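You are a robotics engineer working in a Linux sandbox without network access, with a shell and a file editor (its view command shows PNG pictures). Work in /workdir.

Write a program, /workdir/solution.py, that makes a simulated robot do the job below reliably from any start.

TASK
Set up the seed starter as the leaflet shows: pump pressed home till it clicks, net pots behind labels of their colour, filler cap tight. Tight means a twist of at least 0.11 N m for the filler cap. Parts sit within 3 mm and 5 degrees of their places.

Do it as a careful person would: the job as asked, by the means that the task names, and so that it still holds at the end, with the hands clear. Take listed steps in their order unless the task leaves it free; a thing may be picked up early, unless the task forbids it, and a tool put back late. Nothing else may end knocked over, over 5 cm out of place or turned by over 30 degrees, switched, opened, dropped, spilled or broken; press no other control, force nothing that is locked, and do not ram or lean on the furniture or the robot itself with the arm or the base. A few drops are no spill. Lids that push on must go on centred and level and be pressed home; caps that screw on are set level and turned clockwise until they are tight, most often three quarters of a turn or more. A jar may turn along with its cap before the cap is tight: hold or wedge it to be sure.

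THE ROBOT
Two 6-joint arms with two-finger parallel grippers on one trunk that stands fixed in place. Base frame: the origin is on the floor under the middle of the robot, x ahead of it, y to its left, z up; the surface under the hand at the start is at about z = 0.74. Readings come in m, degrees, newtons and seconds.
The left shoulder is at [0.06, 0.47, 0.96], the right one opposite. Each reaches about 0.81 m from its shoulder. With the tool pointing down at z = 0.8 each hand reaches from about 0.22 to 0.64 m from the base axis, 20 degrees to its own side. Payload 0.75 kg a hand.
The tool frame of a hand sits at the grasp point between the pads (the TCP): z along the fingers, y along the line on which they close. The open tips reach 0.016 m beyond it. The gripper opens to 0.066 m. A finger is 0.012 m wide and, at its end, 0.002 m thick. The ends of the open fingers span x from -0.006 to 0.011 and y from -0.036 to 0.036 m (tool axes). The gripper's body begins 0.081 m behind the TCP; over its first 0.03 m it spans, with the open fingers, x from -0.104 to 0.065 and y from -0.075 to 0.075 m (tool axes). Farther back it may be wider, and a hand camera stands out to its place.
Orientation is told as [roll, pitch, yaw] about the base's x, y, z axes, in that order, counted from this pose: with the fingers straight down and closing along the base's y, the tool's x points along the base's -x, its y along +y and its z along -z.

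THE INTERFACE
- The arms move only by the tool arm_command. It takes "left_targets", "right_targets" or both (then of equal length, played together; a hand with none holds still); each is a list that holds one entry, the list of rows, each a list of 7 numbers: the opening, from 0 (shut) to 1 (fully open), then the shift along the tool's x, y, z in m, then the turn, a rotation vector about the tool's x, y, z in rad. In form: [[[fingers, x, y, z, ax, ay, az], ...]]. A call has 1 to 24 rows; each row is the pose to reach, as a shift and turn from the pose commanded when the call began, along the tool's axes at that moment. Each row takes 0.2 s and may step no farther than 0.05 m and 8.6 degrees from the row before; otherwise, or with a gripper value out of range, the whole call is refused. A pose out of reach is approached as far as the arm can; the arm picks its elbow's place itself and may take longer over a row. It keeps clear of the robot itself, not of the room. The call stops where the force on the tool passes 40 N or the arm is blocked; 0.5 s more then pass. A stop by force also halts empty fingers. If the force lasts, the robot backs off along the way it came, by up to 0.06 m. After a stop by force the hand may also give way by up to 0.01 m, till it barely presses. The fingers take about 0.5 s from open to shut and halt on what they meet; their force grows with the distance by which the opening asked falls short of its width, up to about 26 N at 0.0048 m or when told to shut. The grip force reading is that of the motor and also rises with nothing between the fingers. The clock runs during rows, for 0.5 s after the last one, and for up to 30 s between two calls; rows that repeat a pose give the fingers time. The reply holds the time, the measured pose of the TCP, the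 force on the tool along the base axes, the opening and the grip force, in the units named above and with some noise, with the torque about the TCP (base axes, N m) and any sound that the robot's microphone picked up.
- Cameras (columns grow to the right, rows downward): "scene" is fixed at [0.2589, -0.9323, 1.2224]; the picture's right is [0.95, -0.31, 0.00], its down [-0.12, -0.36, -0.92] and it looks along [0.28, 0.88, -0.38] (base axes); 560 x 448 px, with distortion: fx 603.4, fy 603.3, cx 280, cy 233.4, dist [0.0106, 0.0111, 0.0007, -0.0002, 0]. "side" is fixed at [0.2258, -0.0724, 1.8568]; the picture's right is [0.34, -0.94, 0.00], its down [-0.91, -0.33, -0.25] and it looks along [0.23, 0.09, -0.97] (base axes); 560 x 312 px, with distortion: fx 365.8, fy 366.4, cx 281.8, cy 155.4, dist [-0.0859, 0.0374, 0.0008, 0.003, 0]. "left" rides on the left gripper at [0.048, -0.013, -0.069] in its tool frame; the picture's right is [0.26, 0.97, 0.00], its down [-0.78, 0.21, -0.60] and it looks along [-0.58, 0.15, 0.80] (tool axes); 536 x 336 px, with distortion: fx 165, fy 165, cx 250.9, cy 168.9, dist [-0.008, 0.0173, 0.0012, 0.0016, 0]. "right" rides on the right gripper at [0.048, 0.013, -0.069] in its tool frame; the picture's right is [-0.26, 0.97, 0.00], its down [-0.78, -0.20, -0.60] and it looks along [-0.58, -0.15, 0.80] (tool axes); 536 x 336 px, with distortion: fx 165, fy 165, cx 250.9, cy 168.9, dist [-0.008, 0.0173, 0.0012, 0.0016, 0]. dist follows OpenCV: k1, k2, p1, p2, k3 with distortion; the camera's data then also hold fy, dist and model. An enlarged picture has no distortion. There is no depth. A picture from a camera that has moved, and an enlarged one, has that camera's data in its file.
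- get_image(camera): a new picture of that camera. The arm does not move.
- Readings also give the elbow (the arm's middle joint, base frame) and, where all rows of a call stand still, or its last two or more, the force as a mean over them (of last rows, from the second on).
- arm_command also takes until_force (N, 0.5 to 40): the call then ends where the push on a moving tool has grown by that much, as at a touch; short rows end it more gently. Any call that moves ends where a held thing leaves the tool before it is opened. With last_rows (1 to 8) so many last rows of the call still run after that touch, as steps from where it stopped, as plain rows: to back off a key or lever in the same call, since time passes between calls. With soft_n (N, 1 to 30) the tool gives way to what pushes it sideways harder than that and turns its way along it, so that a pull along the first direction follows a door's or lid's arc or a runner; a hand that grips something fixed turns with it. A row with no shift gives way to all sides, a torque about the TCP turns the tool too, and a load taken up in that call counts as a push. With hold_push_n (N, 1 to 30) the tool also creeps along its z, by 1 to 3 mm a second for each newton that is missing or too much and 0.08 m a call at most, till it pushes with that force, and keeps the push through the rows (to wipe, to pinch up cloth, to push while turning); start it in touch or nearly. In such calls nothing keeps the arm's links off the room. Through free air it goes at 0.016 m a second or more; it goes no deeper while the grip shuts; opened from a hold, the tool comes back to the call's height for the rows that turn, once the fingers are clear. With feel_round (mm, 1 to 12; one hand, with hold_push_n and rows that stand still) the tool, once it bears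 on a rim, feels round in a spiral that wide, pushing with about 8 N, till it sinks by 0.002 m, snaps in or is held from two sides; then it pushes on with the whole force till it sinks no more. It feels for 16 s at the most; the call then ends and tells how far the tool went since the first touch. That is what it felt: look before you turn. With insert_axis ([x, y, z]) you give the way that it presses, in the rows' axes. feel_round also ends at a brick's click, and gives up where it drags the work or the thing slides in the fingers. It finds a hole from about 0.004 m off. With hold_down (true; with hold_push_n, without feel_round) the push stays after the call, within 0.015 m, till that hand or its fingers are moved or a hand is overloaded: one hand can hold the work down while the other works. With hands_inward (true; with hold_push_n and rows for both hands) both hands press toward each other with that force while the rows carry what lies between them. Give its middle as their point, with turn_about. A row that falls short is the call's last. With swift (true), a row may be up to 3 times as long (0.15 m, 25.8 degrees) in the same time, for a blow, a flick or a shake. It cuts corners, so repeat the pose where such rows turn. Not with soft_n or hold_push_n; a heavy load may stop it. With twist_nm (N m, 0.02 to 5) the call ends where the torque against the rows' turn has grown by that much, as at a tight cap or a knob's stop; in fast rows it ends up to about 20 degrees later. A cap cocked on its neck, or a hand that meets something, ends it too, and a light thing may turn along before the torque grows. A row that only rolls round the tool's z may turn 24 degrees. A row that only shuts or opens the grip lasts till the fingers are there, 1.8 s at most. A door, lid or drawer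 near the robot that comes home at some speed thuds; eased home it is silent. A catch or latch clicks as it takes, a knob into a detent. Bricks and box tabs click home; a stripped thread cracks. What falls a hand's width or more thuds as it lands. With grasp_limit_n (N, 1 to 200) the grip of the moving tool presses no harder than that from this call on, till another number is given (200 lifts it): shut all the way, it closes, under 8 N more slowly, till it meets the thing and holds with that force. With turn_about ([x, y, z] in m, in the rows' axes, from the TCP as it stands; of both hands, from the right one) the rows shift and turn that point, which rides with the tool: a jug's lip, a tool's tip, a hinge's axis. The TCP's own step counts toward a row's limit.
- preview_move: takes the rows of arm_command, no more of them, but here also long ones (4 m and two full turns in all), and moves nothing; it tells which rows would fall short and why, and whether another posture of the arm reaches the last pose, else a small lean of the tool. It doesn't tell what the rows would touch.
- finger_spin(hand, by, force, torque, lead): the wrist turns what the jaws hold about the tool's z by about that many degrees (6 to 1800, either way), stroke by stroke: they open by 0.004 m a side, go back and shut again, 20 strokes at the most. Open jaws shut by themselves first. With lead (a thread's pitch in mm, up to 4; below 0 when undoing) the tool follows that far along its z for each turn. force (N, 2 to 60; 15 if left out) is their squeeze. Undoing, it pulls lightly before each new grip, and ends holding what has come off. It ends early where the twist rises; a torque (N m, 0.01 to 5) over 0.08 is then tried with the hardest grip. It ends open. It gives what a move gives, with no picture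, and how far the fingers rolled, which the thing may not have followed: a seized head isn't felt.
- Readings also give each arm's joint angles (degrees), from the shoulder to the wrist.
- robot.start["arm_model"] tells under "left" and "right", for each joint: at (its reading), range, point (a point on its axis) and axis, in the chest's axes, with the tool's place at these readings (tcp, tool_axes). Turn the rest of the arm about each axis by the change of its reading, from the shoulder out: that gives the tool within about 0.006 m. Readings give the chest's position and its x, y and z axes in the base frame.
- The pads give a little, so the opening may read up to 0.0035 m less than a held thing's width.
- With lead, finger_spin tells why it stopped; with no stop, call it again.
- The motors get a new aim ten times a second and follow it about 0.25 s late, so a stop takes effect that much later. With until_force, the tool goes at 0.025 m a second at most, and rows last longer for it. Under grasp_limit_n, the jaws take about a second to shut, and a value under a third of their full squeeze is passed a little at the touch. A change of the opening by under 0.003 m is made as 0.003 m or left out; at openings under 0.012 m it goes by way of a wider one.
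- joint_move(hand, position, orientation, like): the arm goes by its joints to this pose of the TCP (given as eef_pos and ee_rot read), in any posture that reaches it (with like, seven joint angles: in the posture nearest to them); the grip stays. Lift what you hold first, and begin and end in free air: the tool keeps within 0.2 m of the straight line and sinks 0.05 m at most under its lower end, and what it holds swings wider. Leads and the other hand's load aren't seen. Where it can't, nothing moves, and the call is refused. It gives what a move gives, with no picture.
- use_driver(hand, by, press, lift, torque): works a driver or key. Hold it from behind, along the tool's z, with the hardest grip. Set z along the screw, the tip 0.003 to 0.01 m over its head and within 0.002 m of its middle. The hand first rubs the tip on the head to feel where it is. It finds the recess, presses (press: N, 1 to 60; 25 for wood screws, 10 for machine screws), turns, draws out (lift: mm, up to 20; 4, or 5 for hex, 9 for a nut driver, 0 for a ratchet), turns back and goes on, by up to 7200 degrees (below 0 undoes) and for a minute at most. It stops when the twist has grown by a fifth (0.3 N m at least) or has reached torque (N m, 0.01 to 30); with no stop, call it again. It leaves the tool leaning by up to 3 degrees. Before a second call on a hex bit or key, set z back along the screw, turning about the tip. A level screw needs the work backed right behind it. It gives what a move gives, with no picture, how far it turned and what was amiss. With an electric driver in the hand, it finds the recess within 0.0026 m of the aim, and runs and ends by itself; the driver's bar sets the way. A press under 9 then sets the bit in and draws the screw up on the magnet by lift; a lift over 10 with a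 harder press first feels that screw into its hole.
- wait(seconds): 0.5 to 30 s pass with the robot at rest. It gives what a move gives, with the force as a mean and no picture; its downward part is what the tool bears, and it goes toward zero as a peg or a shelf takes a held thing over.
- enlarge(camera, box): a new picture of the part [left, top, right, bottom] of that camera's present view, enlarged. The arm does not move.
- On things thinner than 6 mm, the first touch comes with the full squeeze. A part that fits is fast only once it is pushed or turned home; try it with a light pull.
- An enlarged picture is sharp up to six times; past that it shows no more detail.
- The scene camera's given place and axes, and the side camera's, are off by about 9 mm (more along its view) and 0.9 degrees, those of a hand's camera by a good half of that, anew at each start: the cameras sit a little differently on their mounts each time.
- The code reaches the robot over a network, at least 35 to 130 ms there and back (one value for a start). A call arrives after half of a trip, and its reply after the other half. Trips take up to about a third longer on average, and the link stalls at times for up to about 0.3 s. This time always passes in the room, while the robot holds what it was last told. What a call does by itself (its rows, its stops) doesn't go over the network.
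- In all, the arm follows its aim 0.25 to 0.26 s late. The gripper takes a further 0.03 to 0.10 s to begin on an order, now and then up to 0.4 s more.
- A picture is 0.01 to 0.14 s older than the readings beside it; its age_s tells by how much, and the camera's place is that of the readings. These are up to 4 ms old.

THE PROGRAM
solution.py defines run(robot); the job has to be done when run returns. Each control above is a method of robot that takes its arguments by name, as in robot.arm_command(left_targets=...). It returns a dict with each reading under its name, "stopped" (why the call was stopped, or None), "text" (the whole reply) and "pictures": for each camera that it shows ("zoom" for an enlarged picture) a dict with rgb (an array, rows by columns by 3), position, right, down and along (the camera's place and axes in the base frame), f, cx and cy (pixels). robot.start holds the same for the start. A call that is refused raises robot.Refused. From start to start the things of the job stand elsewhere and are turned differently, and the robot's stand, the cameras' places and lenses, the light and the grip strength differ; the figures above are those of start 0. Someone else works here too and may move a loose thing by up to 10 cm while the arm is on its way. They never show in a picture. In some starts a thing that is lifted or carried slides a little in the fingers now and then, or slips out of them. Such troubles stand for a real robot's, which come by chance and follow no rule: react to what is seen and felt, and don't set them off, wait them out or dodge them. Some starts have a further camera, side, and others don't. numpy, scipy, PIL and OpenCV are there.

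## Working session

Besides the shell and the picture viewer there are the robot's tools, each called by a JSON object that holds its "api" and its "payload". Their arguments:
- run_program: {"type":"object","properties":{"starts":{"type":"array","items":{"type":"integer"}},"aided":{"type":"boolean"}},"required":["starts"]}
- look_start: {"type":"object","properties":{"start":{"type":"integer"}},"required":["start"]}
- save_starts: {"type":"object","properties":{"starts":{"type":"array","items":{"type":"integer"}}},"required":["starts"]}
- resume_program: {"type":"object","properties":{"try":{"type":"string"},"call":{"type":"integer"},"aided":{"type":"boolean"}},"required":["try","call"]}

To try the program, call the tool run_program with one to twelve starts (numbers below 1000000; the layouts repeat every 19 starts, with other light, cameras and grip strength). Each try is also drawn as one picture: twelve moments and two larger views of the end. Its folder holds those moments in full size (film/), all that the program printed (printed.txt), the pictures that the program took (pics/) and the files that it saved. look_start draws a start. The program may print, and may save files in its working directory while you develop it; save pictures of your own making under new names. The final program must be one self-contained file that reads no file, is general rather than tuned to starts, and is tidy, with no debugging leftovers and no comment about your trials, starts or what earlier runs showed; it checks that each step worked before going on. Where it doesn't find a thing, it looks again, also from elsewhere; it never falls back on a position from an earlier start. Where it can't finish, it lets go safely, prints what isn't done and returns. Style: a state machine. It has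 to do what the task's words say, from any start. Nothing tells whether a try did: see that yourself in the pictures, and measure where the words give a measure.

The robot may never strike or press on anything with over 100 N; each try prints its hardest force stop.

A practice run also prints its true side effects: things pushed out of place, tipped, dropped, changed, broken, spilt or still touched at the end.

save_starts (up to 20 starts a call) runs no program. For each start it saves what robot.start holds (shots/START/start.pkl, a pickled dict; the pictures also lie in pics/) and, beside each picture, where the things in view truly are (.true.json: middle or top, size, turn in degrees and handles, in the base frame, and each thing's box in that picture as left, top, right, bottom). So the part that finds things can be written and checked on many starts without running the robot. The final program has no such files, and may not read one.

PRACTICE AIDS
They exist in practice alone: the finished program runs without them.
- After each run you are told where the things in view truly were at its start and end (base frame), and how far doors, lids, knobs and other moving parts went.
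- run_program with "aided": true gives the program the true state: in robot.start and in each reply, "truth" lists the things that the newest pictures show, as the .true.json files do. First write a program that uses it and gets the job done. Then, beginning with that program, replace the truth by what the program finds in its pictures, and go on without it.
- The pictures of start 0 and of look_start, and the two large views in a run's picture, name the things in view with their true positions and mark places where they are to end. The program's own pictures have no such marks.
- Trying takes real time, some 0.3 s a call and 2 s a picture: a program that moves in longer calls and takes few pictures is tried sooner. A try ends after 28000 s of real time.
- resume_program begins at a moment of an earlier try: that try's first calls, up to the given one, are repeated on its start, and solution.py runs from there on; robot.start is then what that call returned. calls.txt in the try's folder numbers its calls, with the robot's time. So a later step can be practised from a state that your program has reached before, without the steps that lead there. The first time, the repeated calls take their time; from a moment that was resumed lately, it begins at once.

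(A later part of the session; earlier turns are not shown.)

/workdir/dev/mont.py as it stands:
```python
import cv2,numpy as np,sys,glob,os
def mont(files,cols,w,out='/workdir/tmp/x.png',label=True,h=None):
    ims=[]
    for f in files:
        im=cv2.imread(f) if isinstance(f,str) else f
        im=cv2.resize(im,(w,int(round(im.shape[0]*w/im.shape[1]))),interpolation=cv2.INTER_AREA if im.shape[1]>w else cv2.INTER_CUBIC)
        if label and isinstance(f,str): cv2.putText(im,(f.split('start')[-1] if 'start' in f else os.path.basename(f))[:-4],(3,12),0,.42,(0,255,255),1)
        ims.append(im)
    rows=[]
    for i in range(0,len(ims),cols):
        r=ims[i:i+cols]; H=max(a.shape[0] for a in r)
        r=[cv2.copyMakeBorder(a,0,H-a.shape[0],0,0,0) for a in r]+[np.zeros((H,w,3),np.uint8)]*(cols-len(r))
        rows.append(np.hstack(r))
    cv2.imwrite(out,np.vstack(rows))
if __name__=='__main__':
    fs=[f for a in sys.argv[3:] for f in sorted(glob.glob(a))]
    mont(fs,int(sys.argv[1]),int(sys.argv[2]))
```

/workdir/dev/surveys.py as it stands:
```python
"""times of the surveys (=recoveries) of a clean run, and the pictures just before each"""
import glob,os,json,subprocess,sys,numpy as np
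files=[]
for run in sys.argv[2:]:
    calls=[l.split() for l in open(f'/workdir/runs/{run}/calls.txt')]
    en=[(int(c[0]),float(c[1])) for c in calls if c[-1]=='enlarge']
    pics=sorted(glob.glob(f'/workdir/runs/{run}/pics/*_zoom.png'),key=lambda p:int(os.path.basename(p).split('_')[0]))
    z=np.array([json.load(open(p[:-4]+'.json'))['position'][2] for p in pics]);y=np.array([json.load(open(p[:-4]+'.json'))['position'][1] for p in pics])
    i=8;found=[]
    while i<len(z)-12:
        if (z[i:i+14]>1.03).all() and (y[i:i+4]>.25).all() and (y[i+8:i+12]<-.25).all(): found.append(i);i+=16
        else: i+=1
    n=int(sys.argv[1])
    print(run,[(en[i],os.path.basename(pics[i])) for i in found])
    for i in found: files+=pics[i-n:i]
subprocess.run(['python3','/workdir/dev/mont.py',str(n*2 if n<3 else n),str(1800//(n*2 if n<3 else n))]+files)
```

View /workdir/tmp/x.png

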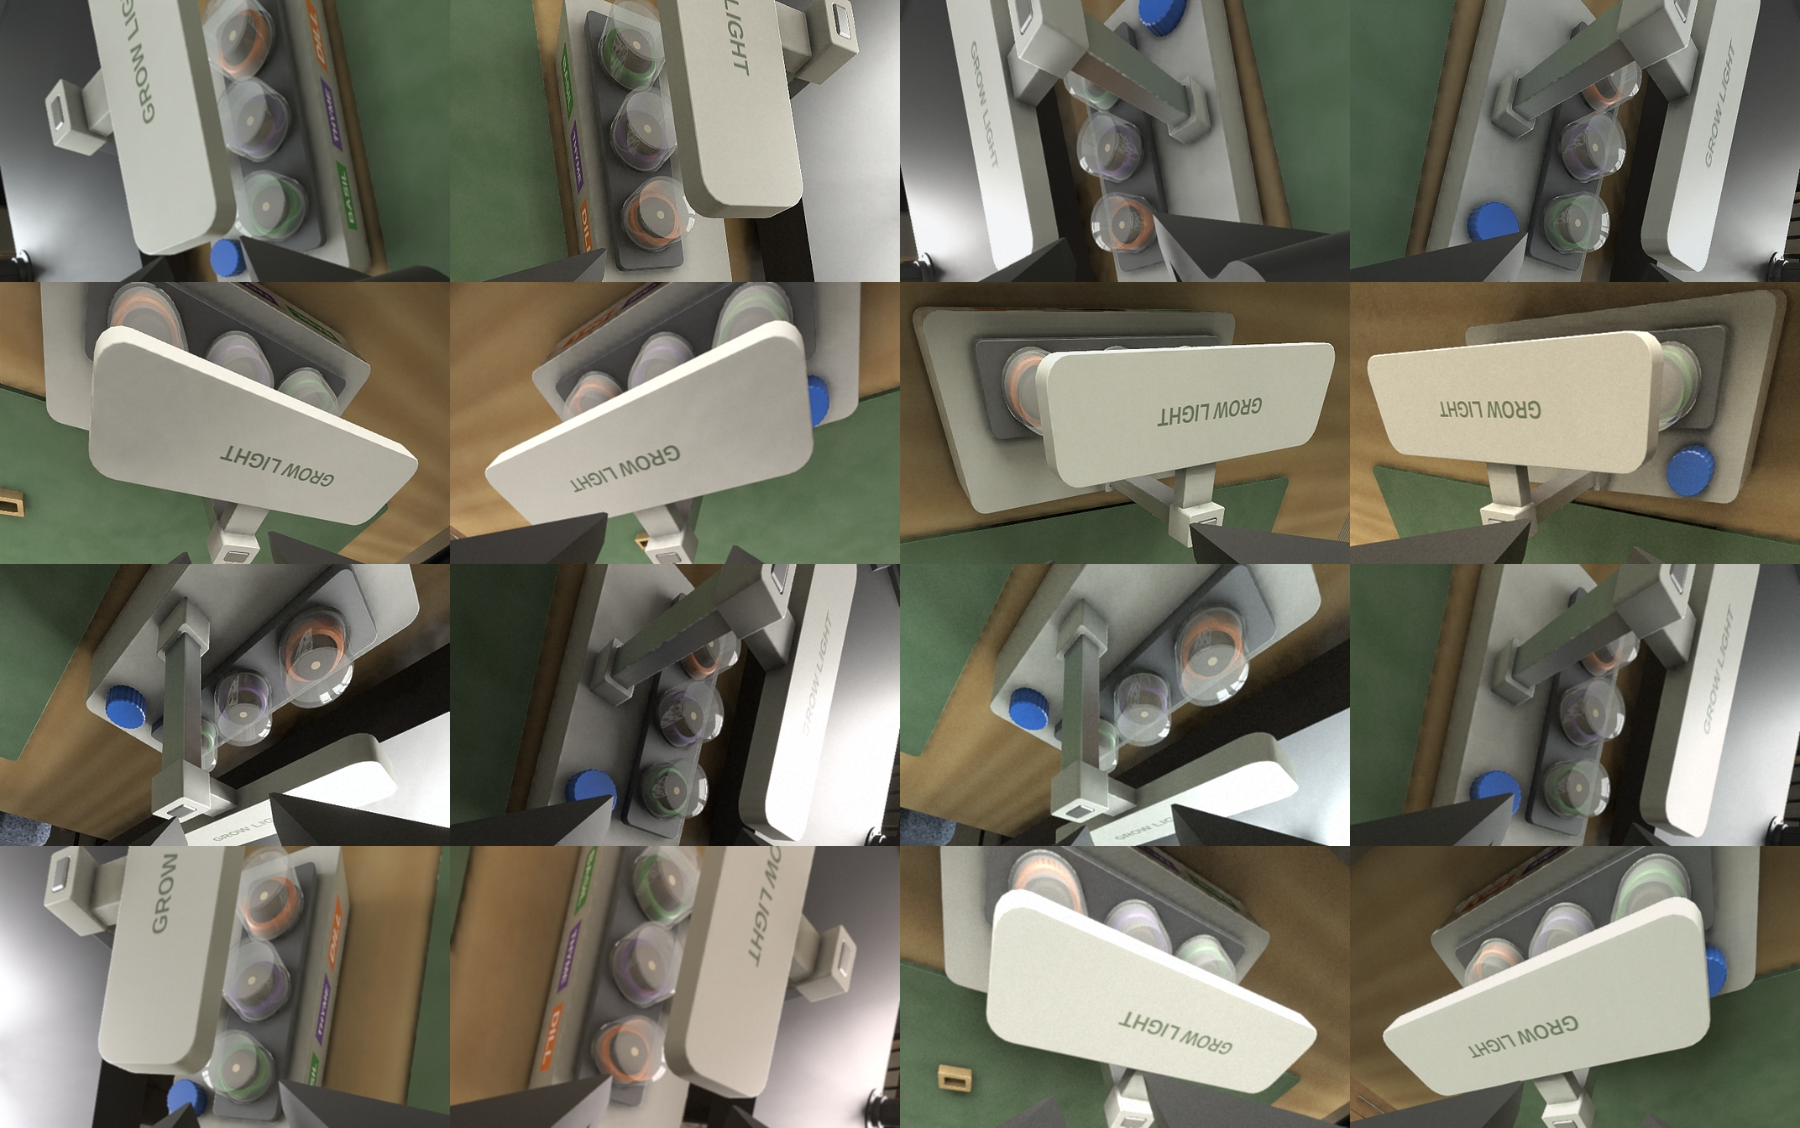

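```bash
cd /workdir; python3 dev/surveys.py 2 035_start237 035_start238 035_start239 035_start241 035_start242
```

```text
035_start237 [((279, 444.3), '319_zoom.png'), ((400, 616.4), '446_zoom.png')]
035_start238 [((599, 932.9), '651_zoom.png')]
035_start239 [((741, 1074.0), '796_zoom.png'), ((883, 1300.8), '942_zoom.png')]
035_start241 [((312, 503.4), '351_zoom.png'), ((896, 1309.0), '953_zoom.png')]
035_start242 [((425, 642.9), '472_zoom.png')]
```

View /workdir/tmp/x.png

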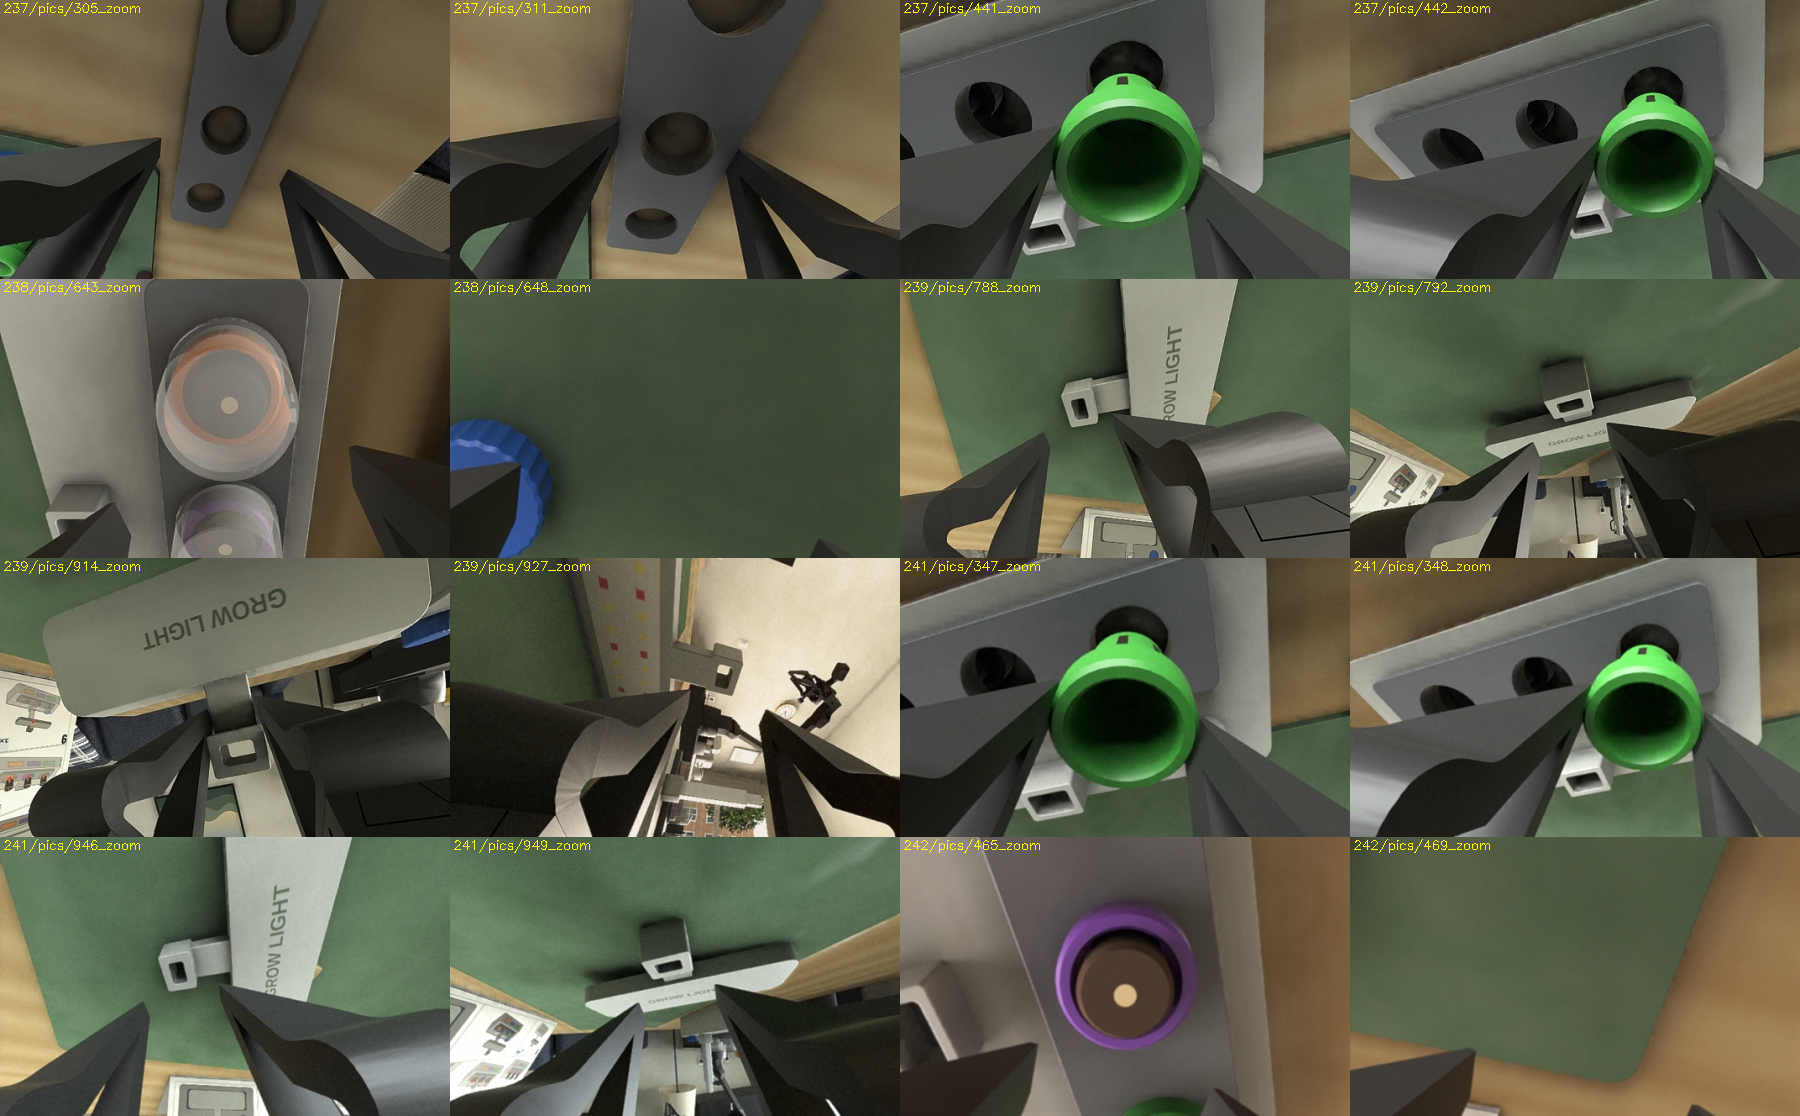

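```bash
cd /workdir; cmp solution.py tmp/solution_035.py && echo same; wc -l solution.py src/m*.py; ls runs | tail -20
```

```text
same
  2585 solution.py
    32 src/m0_head.py
    89 src/m1_geometry.py
   146 src/m2_shapes.py
   227 src/m3_kinds.py
   230 src/m4_arm.py
   175 src/m5_world.py
   148 src/m6_views.py
   176 src/m7_fitting.py
   239 src/m8_finding.py
   185 src/m9_planning.py
   164 src/ma_looking.py
   244 src/mb_handling.py
   506 src/mc_job.py
  5146 total
032_start200
032_start204
032_start221
033_start228
033_start229
033_start230
033_start231
033_start232
033_start233
033_start234
033_start235
034_start234
035_start236
035_start237
035_start238
035_start239
035_start240
035_start241
035_start242
035_start243
```

```bash
cd /workdir; cat src/m7_fitting.py src/m8_finding.py
```

```text
# ------------------------------------------------------------ fitting shapes to pictures

@dataclass(eq=False)
class Sighting:
    """A shape's pose in the camera's frame and how sharply the edges fix it.

    `match` tells how well the outline runs along edges, `share` how much of it is in sight,
    and `merit` how much of the picture it explains.
    """
    view: View
    seen: np.ndarray
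    information: np.ndarray
    match: float = 0.0
    share: float = 0.0
    merit: float = -np.inf

    @property
    def pose(self):
        return self.view.pose @ self.seen


def spread(pose, pivot, level, height, lean, yaw):
    """The covariance, in its own frame, of a pose that is uncertain by so much about a pivot in the world."""
    into = transport(shift(-pivot) @ pose)
    return into @ np.diag(np.square([level, level, height, lean, lean, yaw])) @ into.T


class Tracer:
    """Lays the outline of a mesh over the edges of a picture; poses are in the camera's frame.

    Parts of the outline may be hidden by things that stay where they are, and by the riders
    of the thing that the mesh stands for, which move with it.
    """

    def __init__(self, view, mesh, occluders=(), masked=True, thing=None):
        self.view, self.mesh = view, mesh
        riders = thing.riders if thing else []
        self.riders = [(rider.kind.mesh, inverse(rider.pose) @ thing.pose) for rider in riders]
        self.occluders = [(other.kind.mesh, inverse(other.pose) @ view.pose)
                          for other in occluders if other not in riders]
        self.clear = view.clear if masked else np.pad(np.ones(np.subtract(view.rgb.shape[:2], 6), np.float32), 3)

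    def scale(self, seen):
        """Pixels per metre at the mesh."""
        return self.view.focal / max(apply(seen, self.mesh.centre)[Z], 0.04)

    def outline(self, seen, count):
        """About that many points of the mesh's outline, their directions in the picture, and which are in sight."""
        spacing = max(2.0, 7 * self.mesh.radius * self.scale(seen) / count) / self.view.focal
        points, normals = self.mesh.outline(inverse(seen)[:3, 3], spacing)
        in_sight = np.ones(len(points), bool)
        for mesh, camera in self.occluders + [(mesh, place @ inverse(seen)) for mesh, place in self.riders]:
            in_sight &= ~mesh.hides(camera[:3, 3], apply(camera @ seen, points))
        return points, unit((normals @ seen[:3, :3].T)[:, :2]), in_sight

    def scan(self, seen, offsets, blur, count=70):
        """For each offset, how well the outline runs along edges and what share of it is in sight."""
        points, across, in_sight = self.outline(seen, count)
        if in_sight.sum() < 4:
            return np.zeros((2, len(offsets)))
        pixels = self.view.pixels(apply(seen, points[in_sight]).astype(np.float32) + np.float32(offsets)[:, None])
        x, y = across[in_sight].T
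        field, clear = sample(self.view.orientation(blur), pixels), sample(self.clear, pixels)
        along = (field[..., 0] * (x * x - y * y) + field[..., 1] * 2 * x * y) * clear
        return along.sum(1) / (clear.sum(1) + 2), clear.sum(1) / len(points)

    def search(self, seen, radius, depths=(0.0,)):
        """The pose shifted across the line of sight, by up to a radius, and along it to where it matches best."""
        step = max(radius / 9, 1.5 / self.scale(seen))
        sideways = np.arange(-9, 10) * step
        x, y, depth = grid(*[sideways[np.abs(sideways) <= radius]] * 2, depths).T
        offsets = np.c_[x, y, 0 * x] + np.outer(depth, unit(apply(seen, self.mesh.centre)))
        match, share = self.scan(seen, offsets, 0.8 * step * self.scale(seen), 120)
        return shift(offsets[np.argmax(match * np.sqrt(share) - 0.06 * (x * x + y * y) / radius ** 2)]) @ seen

    def edges(self, seen, reach):
        """For points of the outline, the likeliest edge within so many pixels, and how distinct it is."""
        points, across, in_sight = self.outline(seen, 220)
        pixels = self.view.pixels(apply(seen, points))
        if len(points):
            in_sight &= sample(self.clear, pixels[None])[0] > 0.9
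        points, across, pixels = points[in_sight], across[in_sight], pixels[in_sight]
        if len(points) < 8:
            return None
        steps = np.arange(-reach - 1.5, reach + 1.6, 0.5)
        profile = sample(self.view.image, pixels[:, None] + across[:, None] * steps[:, None])
        slope, steps = length(emphasised(profile[:, 2:] - profile[:, :-2], profile[:, 1:-1])), steps[2:-2]
        before, here, after = slope[:, :-2], slope[:, 1:-1], slope[:, 2:]
        merit = ((here >= before) & (here > after)) * here ** 0.7 * np.exp(-0.7 * (steps / reach) ** 2)
        pick = np.arange(len(points)), merit.argmax(1)
        bend = np.minimum((before - 2 * here + after)[pick], -1e-6)
        offset = steps[pick[1]] + np.clip(0.25 * (before - after)[pick] / bend, -0.5, 0.5)
        distinct = np.clip(here[pick] / (2 * self.view.faint) - 0.25, 0, 1) * merit.any(1)
        return points, across, pixels + across * offset[:, None], distinct

    def fit(self, seen, expected, covariance, reaches=(7, 5, 3, 2, 2)):
        """Refines a pose by the edges near its outline, weighed against where the mesh is expected."""
        stiffness, information = np.linalg.inv(covariance), np.zeros((6, 6))
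        for reach in reaches:
            found = self.edges(seen, reach)
            if found is None:
                return Sighting(self.view, seen, 0 * information)
            points, across, targets, weights = found
            noise = max(reach / 2.5, 0.7)
            for _ in range(3):
                ahead = apply(seen, points)
                miss = ((self.view.pixels(ahead) - targets) * across).sum(1)
                rate = np.c_[across, -(across * ahead[:, :2]).sum(1) / ahead[:, Z]] * self.view.focal / ahead[:, 2:]
                slopes = np.c_[rate @ seen[:3, :3], np.cross(points, rate @ seen[:3, :3])]
                trust = weights / (1 + (miss / noise) ** 2) ** 2 * min(1, 90 / len(points)) / noise
                information = slopes.T @ (slopes * trust[:, None])
                pull = slopes.T @ (trust * miss) + stiffness @ motion_of(inverse(expected) @ seen)
                seen = seen @ rigid(-np.linalg.solve(information + stiffness, pull))
        (match,), (share,) = self.scan(seen, np.zeros((1, 3)), 0.8, 220)
        return Sighting(self.view, seen, information, match, share, (match - 0.5) * len(points))


class Calibration:
    """Finds the errors of both arms, and the tank's pose, from sightings of the tank and of the fingers."""

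    ERROR_SPREAD = np.r_[np.array([0.7, 0.7, 0.7, 2.5, 2.5, 2.5]) * DEG, np.array([4, 4, 9]) * MM, [0.5 * DEG] * 3,
                         np.array([7, 7, 4]) * MM]
    CAMERA_NOISE = np.diag(np.repeat([0.35 * MM, 0.1 * DEG], 3) ** 2)

    def __init__(self, arms):
        self.arms, self.stations, self.sightings = arms, [], []

    def new_station(self, pose, lean=0.1 * DEG, height=0.3 * MM):
        """The tank has come to stand somewhere else."""
        self.stations.append([pose, np.array([0.05, 0.05, height, lean, lean, 0.5]), np.zeros(6)])

    @property
    def tank(self):
        return self.stations[-1][0] @ rigid(self.stations[-1][2])

    def add(self, sighting, of_tank=True):
        noise = transport(sighting.seen) @ self.CAMERA_NOISE @ transport(sighting.seen).T * (1 if of_tank else 0.3)
        covariance = np.linalg.inv(sighting.information + np.diag(np.repeat([100.0, 1.0], 3))) + noise
        self.sightings.append((sighting.view.arm, sighting.view.joints, len(self.stations) - 1 if of_tank else None,
                               inverse(sighting.seen), np.linalg.cholesky(np.linalg.inv(covariance))))
        self.solve()

    def misses(self, unknowns):
        """How far each sighting lies from what the unknowns predict, in units of its noise."""
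        rows = []
        for arm, joints, station, unseen, weights in self.sightings:
            errors = unknowns[:, 15 * self.arms.index(arm):][:, :15]
            seen = inverse(arm.mount(errors))
            if station is not None:
                tank = self.stations[station][0] @ rigid(unknowns[:, 30 + 6 * station:][:, :6])
                seen = seen @ inverse(arm.hand(joints, errors)) @ tank
            rows.append(motion_of(unseen @ seen) @ weights)
        return np.stack(rows, 1)

    def solve(self):
        unknowns = np.concatenate([arm.errors for arm in self.arms] + [station[2] for station in self.stations])
        scale = np.concatenate([self.ERROR_SPREAD] * 2 + [station[1] for station in self.stations])
        for tolerance in (1e6, 60.0, 25.0, 25.0):
            misses = self.misses(np.vstack([unknowns, unknowns + np.diag(scale) * 1e-4]))
            trust = (1 + (misses[0] ** 2).sum(1, keepdims=True) / tolerance) ** -0.5
            slopes = ((misses[1:] - misses[0]) * trust * 1e4).reshape(len(scale), -1)
            pull = slopes @ (misses[0] * trust).ravel() + unknowns / scale
            unknowns = unknowns - scale * np.linalg.solve(slopes @ slopes.T + np.eye(len(scale)), pull)
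        for index, arm in enumerate(self.arms):
            arm.errors = unknowns[15 * index:][:15]
        for station, motion in zip(self.stations, unknowns[30:].reshape(-1, 6)):
            station[2] = motion


def sight_fingers(view):
    """Where the camera sees its own fingers."""
    tracer = Tracer(view, finger_mesh(view.width), masked=False)
    expected = inverse(view.arm.mount())
    covariance = transport(expected) @ np.diag(Calibration.ERROR_SPREAD[6:12] ** 2) @ transport(expected).T
    starts = [tracer.search(shift(UP * depth) @ expected, 7 * MM) for depth in np.arange(-20, 21, 4) * MM]
    return max((tracer.fit(start, expected, covariance) for start in starts), key=lambda sighting: sighting.match)
# ------------------------------------------------------------------------- finding parts

LEAST_TINT = 0.37


class Chart:
    """What a set of views shows on level slices over the table, apart from things that are known."""

    def __init__(self, world, views, but=()):
        self.world, self.views, self.doubts = world, views, []
        self.unexplained = [view.clear * cv2.warpPerspective(np.float32(world.table), view.homography(TABLE_TOP),
                                                             view.clear.shape[::-1]) for view in views]
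        for view, unexplained in zip(views, self.unexplained):
            for mesh, seen in view.load:
                view.paint(unexplained, mesh, seen, 0)
        self.explain([thing for thing in world.things if thing not in but and not world.holder(thing)])

    def explain(self, things):
        for view, unexplained in zip(self.views, self.unexplained):
            camera = inverse(view.pose)
            for thing in things:
                view.paint(unexplained, thing.kind.mesh, camera @ thing.pose, 0)

    def share(self, colours, *heights):
        """For each cell of the slices at some heights, the share of the views that see one of the colours there."""
        votes = np.zeros(CELLS.shape[:2] + (2,), np.float32)
        for view, unexplained in zip(self.views, self.unexplained):
            ballot = np.dstack([view.shows(colours) * unexplained, unexplained])
            for height in heights:
                votes += cv2.warpPerspective(ballot, np.linalg.inv(view.homography(height)), CELLS.shape[1::-1])
        return votes[..., 0] / (votes[..., 1] + 0.15 * len(heights) ** 2)

    def patches(self, colours, height, area):
        """The cells of each patch of the colours that is larger than an area."""
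        mask = cv2.morphologyEx(np.uint8(self.share(colours, height) > 0.6), cv2.MORPH_OPEN, np.ones((5, 5)))
        labels = cv2.connectedComponents(mask)[1]
        areas = np.bincount(labels.ravel()) * CELL ** 2
        return [CELLS[labels == label] for label in np.flatnonzero(areas > area) if label]

    def guesses(self, kind, count, rests=()):
        """For the places where the colours best suit a kind, the poses in which it might rest there."""
        if not self.views:
            return
        poses, scores = [], []
        for rest in rests or kind.rests:
            height = apply(rest, kind.mesh.centre)[Z]
            slices = TABLE_TOP + 5 * MM + height * np.array([1.0] if height < 40 * MM else [0.6, 1.1, 1.6])
            likeness = self.share(kind.colours, *slices)
            if len(kind.colours) > 1:
                likeness *= cv2.dilate(self.share(kind.colours[:1], *slices), np.ones((17, 17)))
            span = np.arange(-int(kind.mesh.radius / CELL) - 6, int(kind.mesh.radius / CELL) + 7) * CELL
            for pose in about(Z, kind.yaws(rest)) @ rest:
                distance = Obstacle(kind.solids, pose).distance(grid(span, span, [height])).reshape(len(span), -1)
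                inside, around = distance < 0, (distance > 5 * MM) & (distance < 12 * MM)
                poses.append(pose)
                scores.append(cv2.filter2D(likeness, -1, inside / inside.sum() - 0.6 * around / around.sum(),
                                           borderType=cv2.BORDER_CONSTANT))
        best = np.max(scores, 0) * self.world.table
        for _ in range(count):
            row, column = np.unravel_index(best.argmax(), best.shape)
            if best[row, column] < 0.22:
                return
            near = np.s_[max(row - 5, 0):row + 6, max(column - 5, 0):column + 6]
            places = [CELLS[near].reshape(-1, 3)[score[near].argmax()] for score in scores]
            floor = (0.88 if kind.mesh.radius > 0.08 else 0.4) * best[row, column]
            yield [self.world.settled(kind, shift(place + MAT_TOP * UP) @ pose)
                   for place, pose, score in zip(places, poses, scores) if score[near].max() > floor]
            best[length(CELLS - CELLS[row, column]) < max(22 * MM, 0.5 * kind.mesh.radius)] = 0

    def best_views(self, kind, pose):
        """The views that show a part in this pose, the one that shows it best first."""
        points = apply(pose, kind.points[::len(kind.points) // 40 + 1])
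        worth = []
        for view, unexplained in zip(self.views, self.unexplained):
            seen = apply(inverse(view.pose), points)
            middle = unit(seen.mean(0))
            share = sample(unexplained, view.pixels(seen)[None]).mean()
            worth.append(share ** 3 * np.sqrt(view.focal / length(seen).mean() * max(middle[Z], 0)) * (share > 0.35))
        return [self.views[index] for index in np.argsort(worth)[::-1] if worth[index] > 0]

    def confirm(self, kind, poses, radius):
        """Tries poses near one place against the edges; gives the best one's sightings in up to three views."""
        tracers = [Tracer(view, kind.mesh, self.world.things) for view in self.best_views(kind, poses[0])[:3]]
        if not tracers:
            return []
        step = radius / 4.5
        offsets = grid(*[np.arange(-4, 5) * step] * 2, [0.0])
        scores = np.zeros((len(poses), len(offsets)))
        for tracer in tracers[:2]:
            camera = inverse(tracer.view.pose)
            blur = 0.8 * step * tracer.scale(camera @ poses[0])
            scores += [np.prod(tracer.scan(camera @ pose, offsets @ camera[:3, :3].T, blur), 0) for pose in poses]
        finalists = []
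        for index in np.argsort(-scores.max(1)):
            pose = shift(offsets[scores[index].argmax()]) @ poses[index]
            turns = [length(pose_change(other, pose)[3:])
                     for other in finalists if abs(other[Z, Z] - pose[Z, Z]) < 0.15]
            if len(turns) < 3 and min(turns, default=np.pi) > 5 * MM / kind.mesh.radius * len(turns):
                finalists.append(pose)
        fits = [self.refine(kind, tracers, pose) for pose in finalists if not self.world.phantom(kind, pose)]
        return max(fits, key=lambda sightings: sum(max(each.merit, -20) - lean_of(each.pose) for each in sightings),
                   default=[])

    def refine(self, kind, tracers, pose):
        """Fits a resting part to one view after the other."""
        covariance, sightings = resting_spread(self.world, kind, pose), []
        for tracer in tracers:
            expected = inverse(tracer.view.pose) @ pose
            drift = spread(pose, apply(pose, kind.mesh.centre), MM, MM, 0.3 * DEG, 0.3 * DEG) * bool(sightings)
            sightings.append(tracer.fit(expected, expected, covariance + drift, (5, 3, 2, 2)))
            pose = sightings[-1].pose if sightings[-1].match > kind.least_match else pose
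            covariance = np.linalg.inv(np.linalg.inv(covariance + drift) + sightings[-1].information * 0.5)
        return sightings

    def guesses_on(self, kind, bearers):
        """For places all over the first of the bearers, the poses in which a part might rest on them."""
        ground = partial(cell_values, self.world.ground(CELLS, bearers))
        for place in apply(bearers[0].pose, grid(np.arange(-110, 111, 22), np.arange(-55, 56, 22), [0.0]) * MM):
            poses = [planar(*place[:2], 0.0, yaw) @ rest for rest in kind.rests for yaw in kind.yaws(rest)]
            if kind.props:
                yield [settle(kind, pose, ground, np.arange(-24, 25, 4) * DEG) for pose in poses]
            else:
                for height in np.unique(ground(place + grid(*[[-0.008, 0.008]] * 2, [0.0])).round(3)):
                    yield [raised(pose, height) for pose in poses]

    def find(self, kind, count, margin, guesses, radius=9 * MM):
        """Up to that many parts of a kind that are not yet known, the surest first.

        A part has to match by a margin better than its kind must; what matches less is added to the chart's doubts.
        """
        candidates, sure = [], []
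        for poses in guesses:
            if len(sure) >= count:
                break
            if any(other.distance(apply(poses[0], kind.mesh.centre)[None])[0] < 10 * MM for other in sure):
                continue
            sightings = self.confirm(kind, poses, radius)
            if sightings and sightings[0].share > 0.35 and tint(sightings[0], kind) > LEAST_TINT:
                match = np.average([each.match for each in sightings], weights=[each.share ** 2 for each in sightings])
                shown = sightings[:1] + [each for each in sightings if each.match > kind.least_match]
                match = min(match, sightings[0].match + 0.1) * min(1, sightings[0].share + 0.35)
                candidates.append((match, Thing(kind, shown[-1].pose)))
                sure = self.apart(candidates, kind.least_match + 0.25)
        found = self.apart(candidates, kind.least_match + margin)[:count]
        self.doubts += self.apart(candidates, 0.25)[len(found):count + 1] if len(found) < count else []
        return found

    def apart(self, candidates, least):
        """The things that match better than `least`, the best first, without those that run into others."""
        kept = []
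        for match, thing in sorted(candidates, key=lambda candidate: -candidate[0]):
            others = self.world.things + kept
            if (match > least and not self.world.phantom(thing.kind, thing.pose)
                    and all(length(other.centre - thing.centre) > 15 * MM for other in others)
                    and all(other.distance(thing.points).min() > -5 * MM for other in others + [self.world.leaflet])):
                kept.append(thing)
        return kept


def credible(sighting, kind):
    return sighting.match > kind.least_match and sighting.share > 0.2 and tint(sighting, kind) > LEAST_TINT


def tint(sighting, kind):
    """The share of a sighted part that has the colours of its kind."""
    view = sighting.view
    mask = view.paint(np.zeros_like(view.clear), kind.mesh, sighting.seen, 1) * view.clear
    return (view.shows(kind.colours) * mask).sum() / (mask.sum() + 1)


def resting_spread(world, kind, pose):
    """How uncertain the pose of a part is that rests about there; across the mat's edge it may lean."""
    centre = apply(pose, kind.mesh.centre)
    if world.mat is None:
        return spread(pose, centre, 15 * MM, 12 * MM, 3 * DEG, 8 * DEG)
    if world.rests_level(kind, pose) and apply(pose, kind.points)[:, Z].min() < MAT_TOP + 4 * MM:
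        return spread(pose, centre, 6 * MM, 0.7 * MM, 0.8 * DEG, 10 * DEG)
    return spread(pose, centre, 6 * MM, 4 * MM, 5 * DEG, 10 * DEG)


def find_mat(chart):
    """The mat as an obstacle, or None if what is seen of it is too small."""
    patches = chart.patches(["mat"], MAT_TOP, 0.004)
    if not patches:
        return None
    (x, y), sides, angle = cv2.minAreaRect(np.float32(np.vstack(patches)[:, :2] / MM))
    if min(sides) < 250 or max(sides) < 650:
        return None
    return Obstacle([block(sides[0] / 2, sides[1] / 2, 0, 700, MAT_TOP / MM)], planar(x * MM, y * MM, 0, angle * DEG))


def find_leaflet(chart, mat):
    """The leaflet behind the mat, as a leaning wall to keep clear of."""
    behind, middle = apply(mat.pose, block_points(mat.solids, 0.1))[:, X].max(), mat.pose[Y, 3]
    patches = [cells for cells in chart.patches(["pale"], TABLE_TOP, 0.0015)
               if cells[:, X].max() > CELLS[-3, 0, X] and abs(cells[:, Y].mean() - middle) < 0.35]
    cells = np.vstack(patches or [grid([behind + 20 * MM], [middle - 0.3, middle + 0.3], [0.0])])
    cells = cells[cells[:, X] > behind + 15 * MM]
    right, left = np.percentile(cells[:, Y], [2, 98])
    foot = shift([cells[:, X].min(), (left + right) / 2, TABLE_TOP])
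    return Obstacle([block(100, max((left - right) / 2 / MM, 210) + 10, 0, 0, 330, 100)], foot @ about(Y, 12 * DEG))


def find_table(chart, leaflet):
    """The cells of the table on which a part may stand."""
    cells = np.vstack(chart.patches(["wood", "mat"], TABLE_TOP, 0.01))
    table = np.zeros(CELLS.shape[:2], np.uint8)
    cv2.fillConvexPoly(table, cv2.convexHull(np.int32(np.round((cells - CELLS[0, 0]) / CELL))[:, 1::-1].copy()), 1)
    return (cv2.erode(table, np.ones((11, 11))) > 0) & (leaflet.distance(CELLS + TABLE_TOP * UP) > 2 * MM)


def find_fixtures(world, views):
    """Takes note of where the mat, the leaflet and the table's edges are."""
    world.table = np.ones_like(world.table)
    chart = Chart(world, views)
    mat = find_mat(chart)
    if mat is None:
        raise Trouble("the mat was not found")
    world.mat, world.leaflet = mat, find_leaflet(chart, mat)
    world.table, world.fixtures = find_table(chart, world.leaflet), [TABLE, ROBOT_BASE, mat, world.leaflet]


def sight_tank(view, tank, pose, occluders, sure, searches):
    """Fits the tank near a pose, trying wider and wider unless sure of it; None if it is not there.

    The more searches it takes, the less has to be seen of it.
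    """
    least_match, least_share = np.interp(searches, [1, 4], [0.8, 0.6]), np.interp(searches, [1, 2], [0.3, 0.2])
    tracer, camera = Tracer(view, TANK.mesh, occluders, thing=tank), inverse(view.pose)
    covariance = spread(pose, view.pose[:3, 3], 0.02, 0.02, 3 * DEG, 8 * DEG)
    for radius, turns in [(6 * MM, [0]), (25 * MM, [0, -6, 6])] + [(50 * MM, range(-24, 25, 6))] * (not sure):
        starts = [tracer.search(camera @ pose @ about(Z, turn * DEG), radius, np.linspace(-0.4, 0.4, 3) * radius)
                  for turn in turns]
        starts.sort(key=lambda start: -tracer.scan(start, np.zeros((1, 3)), 4.0, 150)[0][0])
        best = max((tracer.fit(tracer.search(start, radius / 3, np.linspace(-0.3, 0.3, 5) * radius), start, covariance,
                               (12, 8, 5, 3, 2, 2)) for start in starts[:3]), key=lambda sighting: sighting.merit)
        if best.match > least_match and best.share > least_share:
            return best
    return None
```

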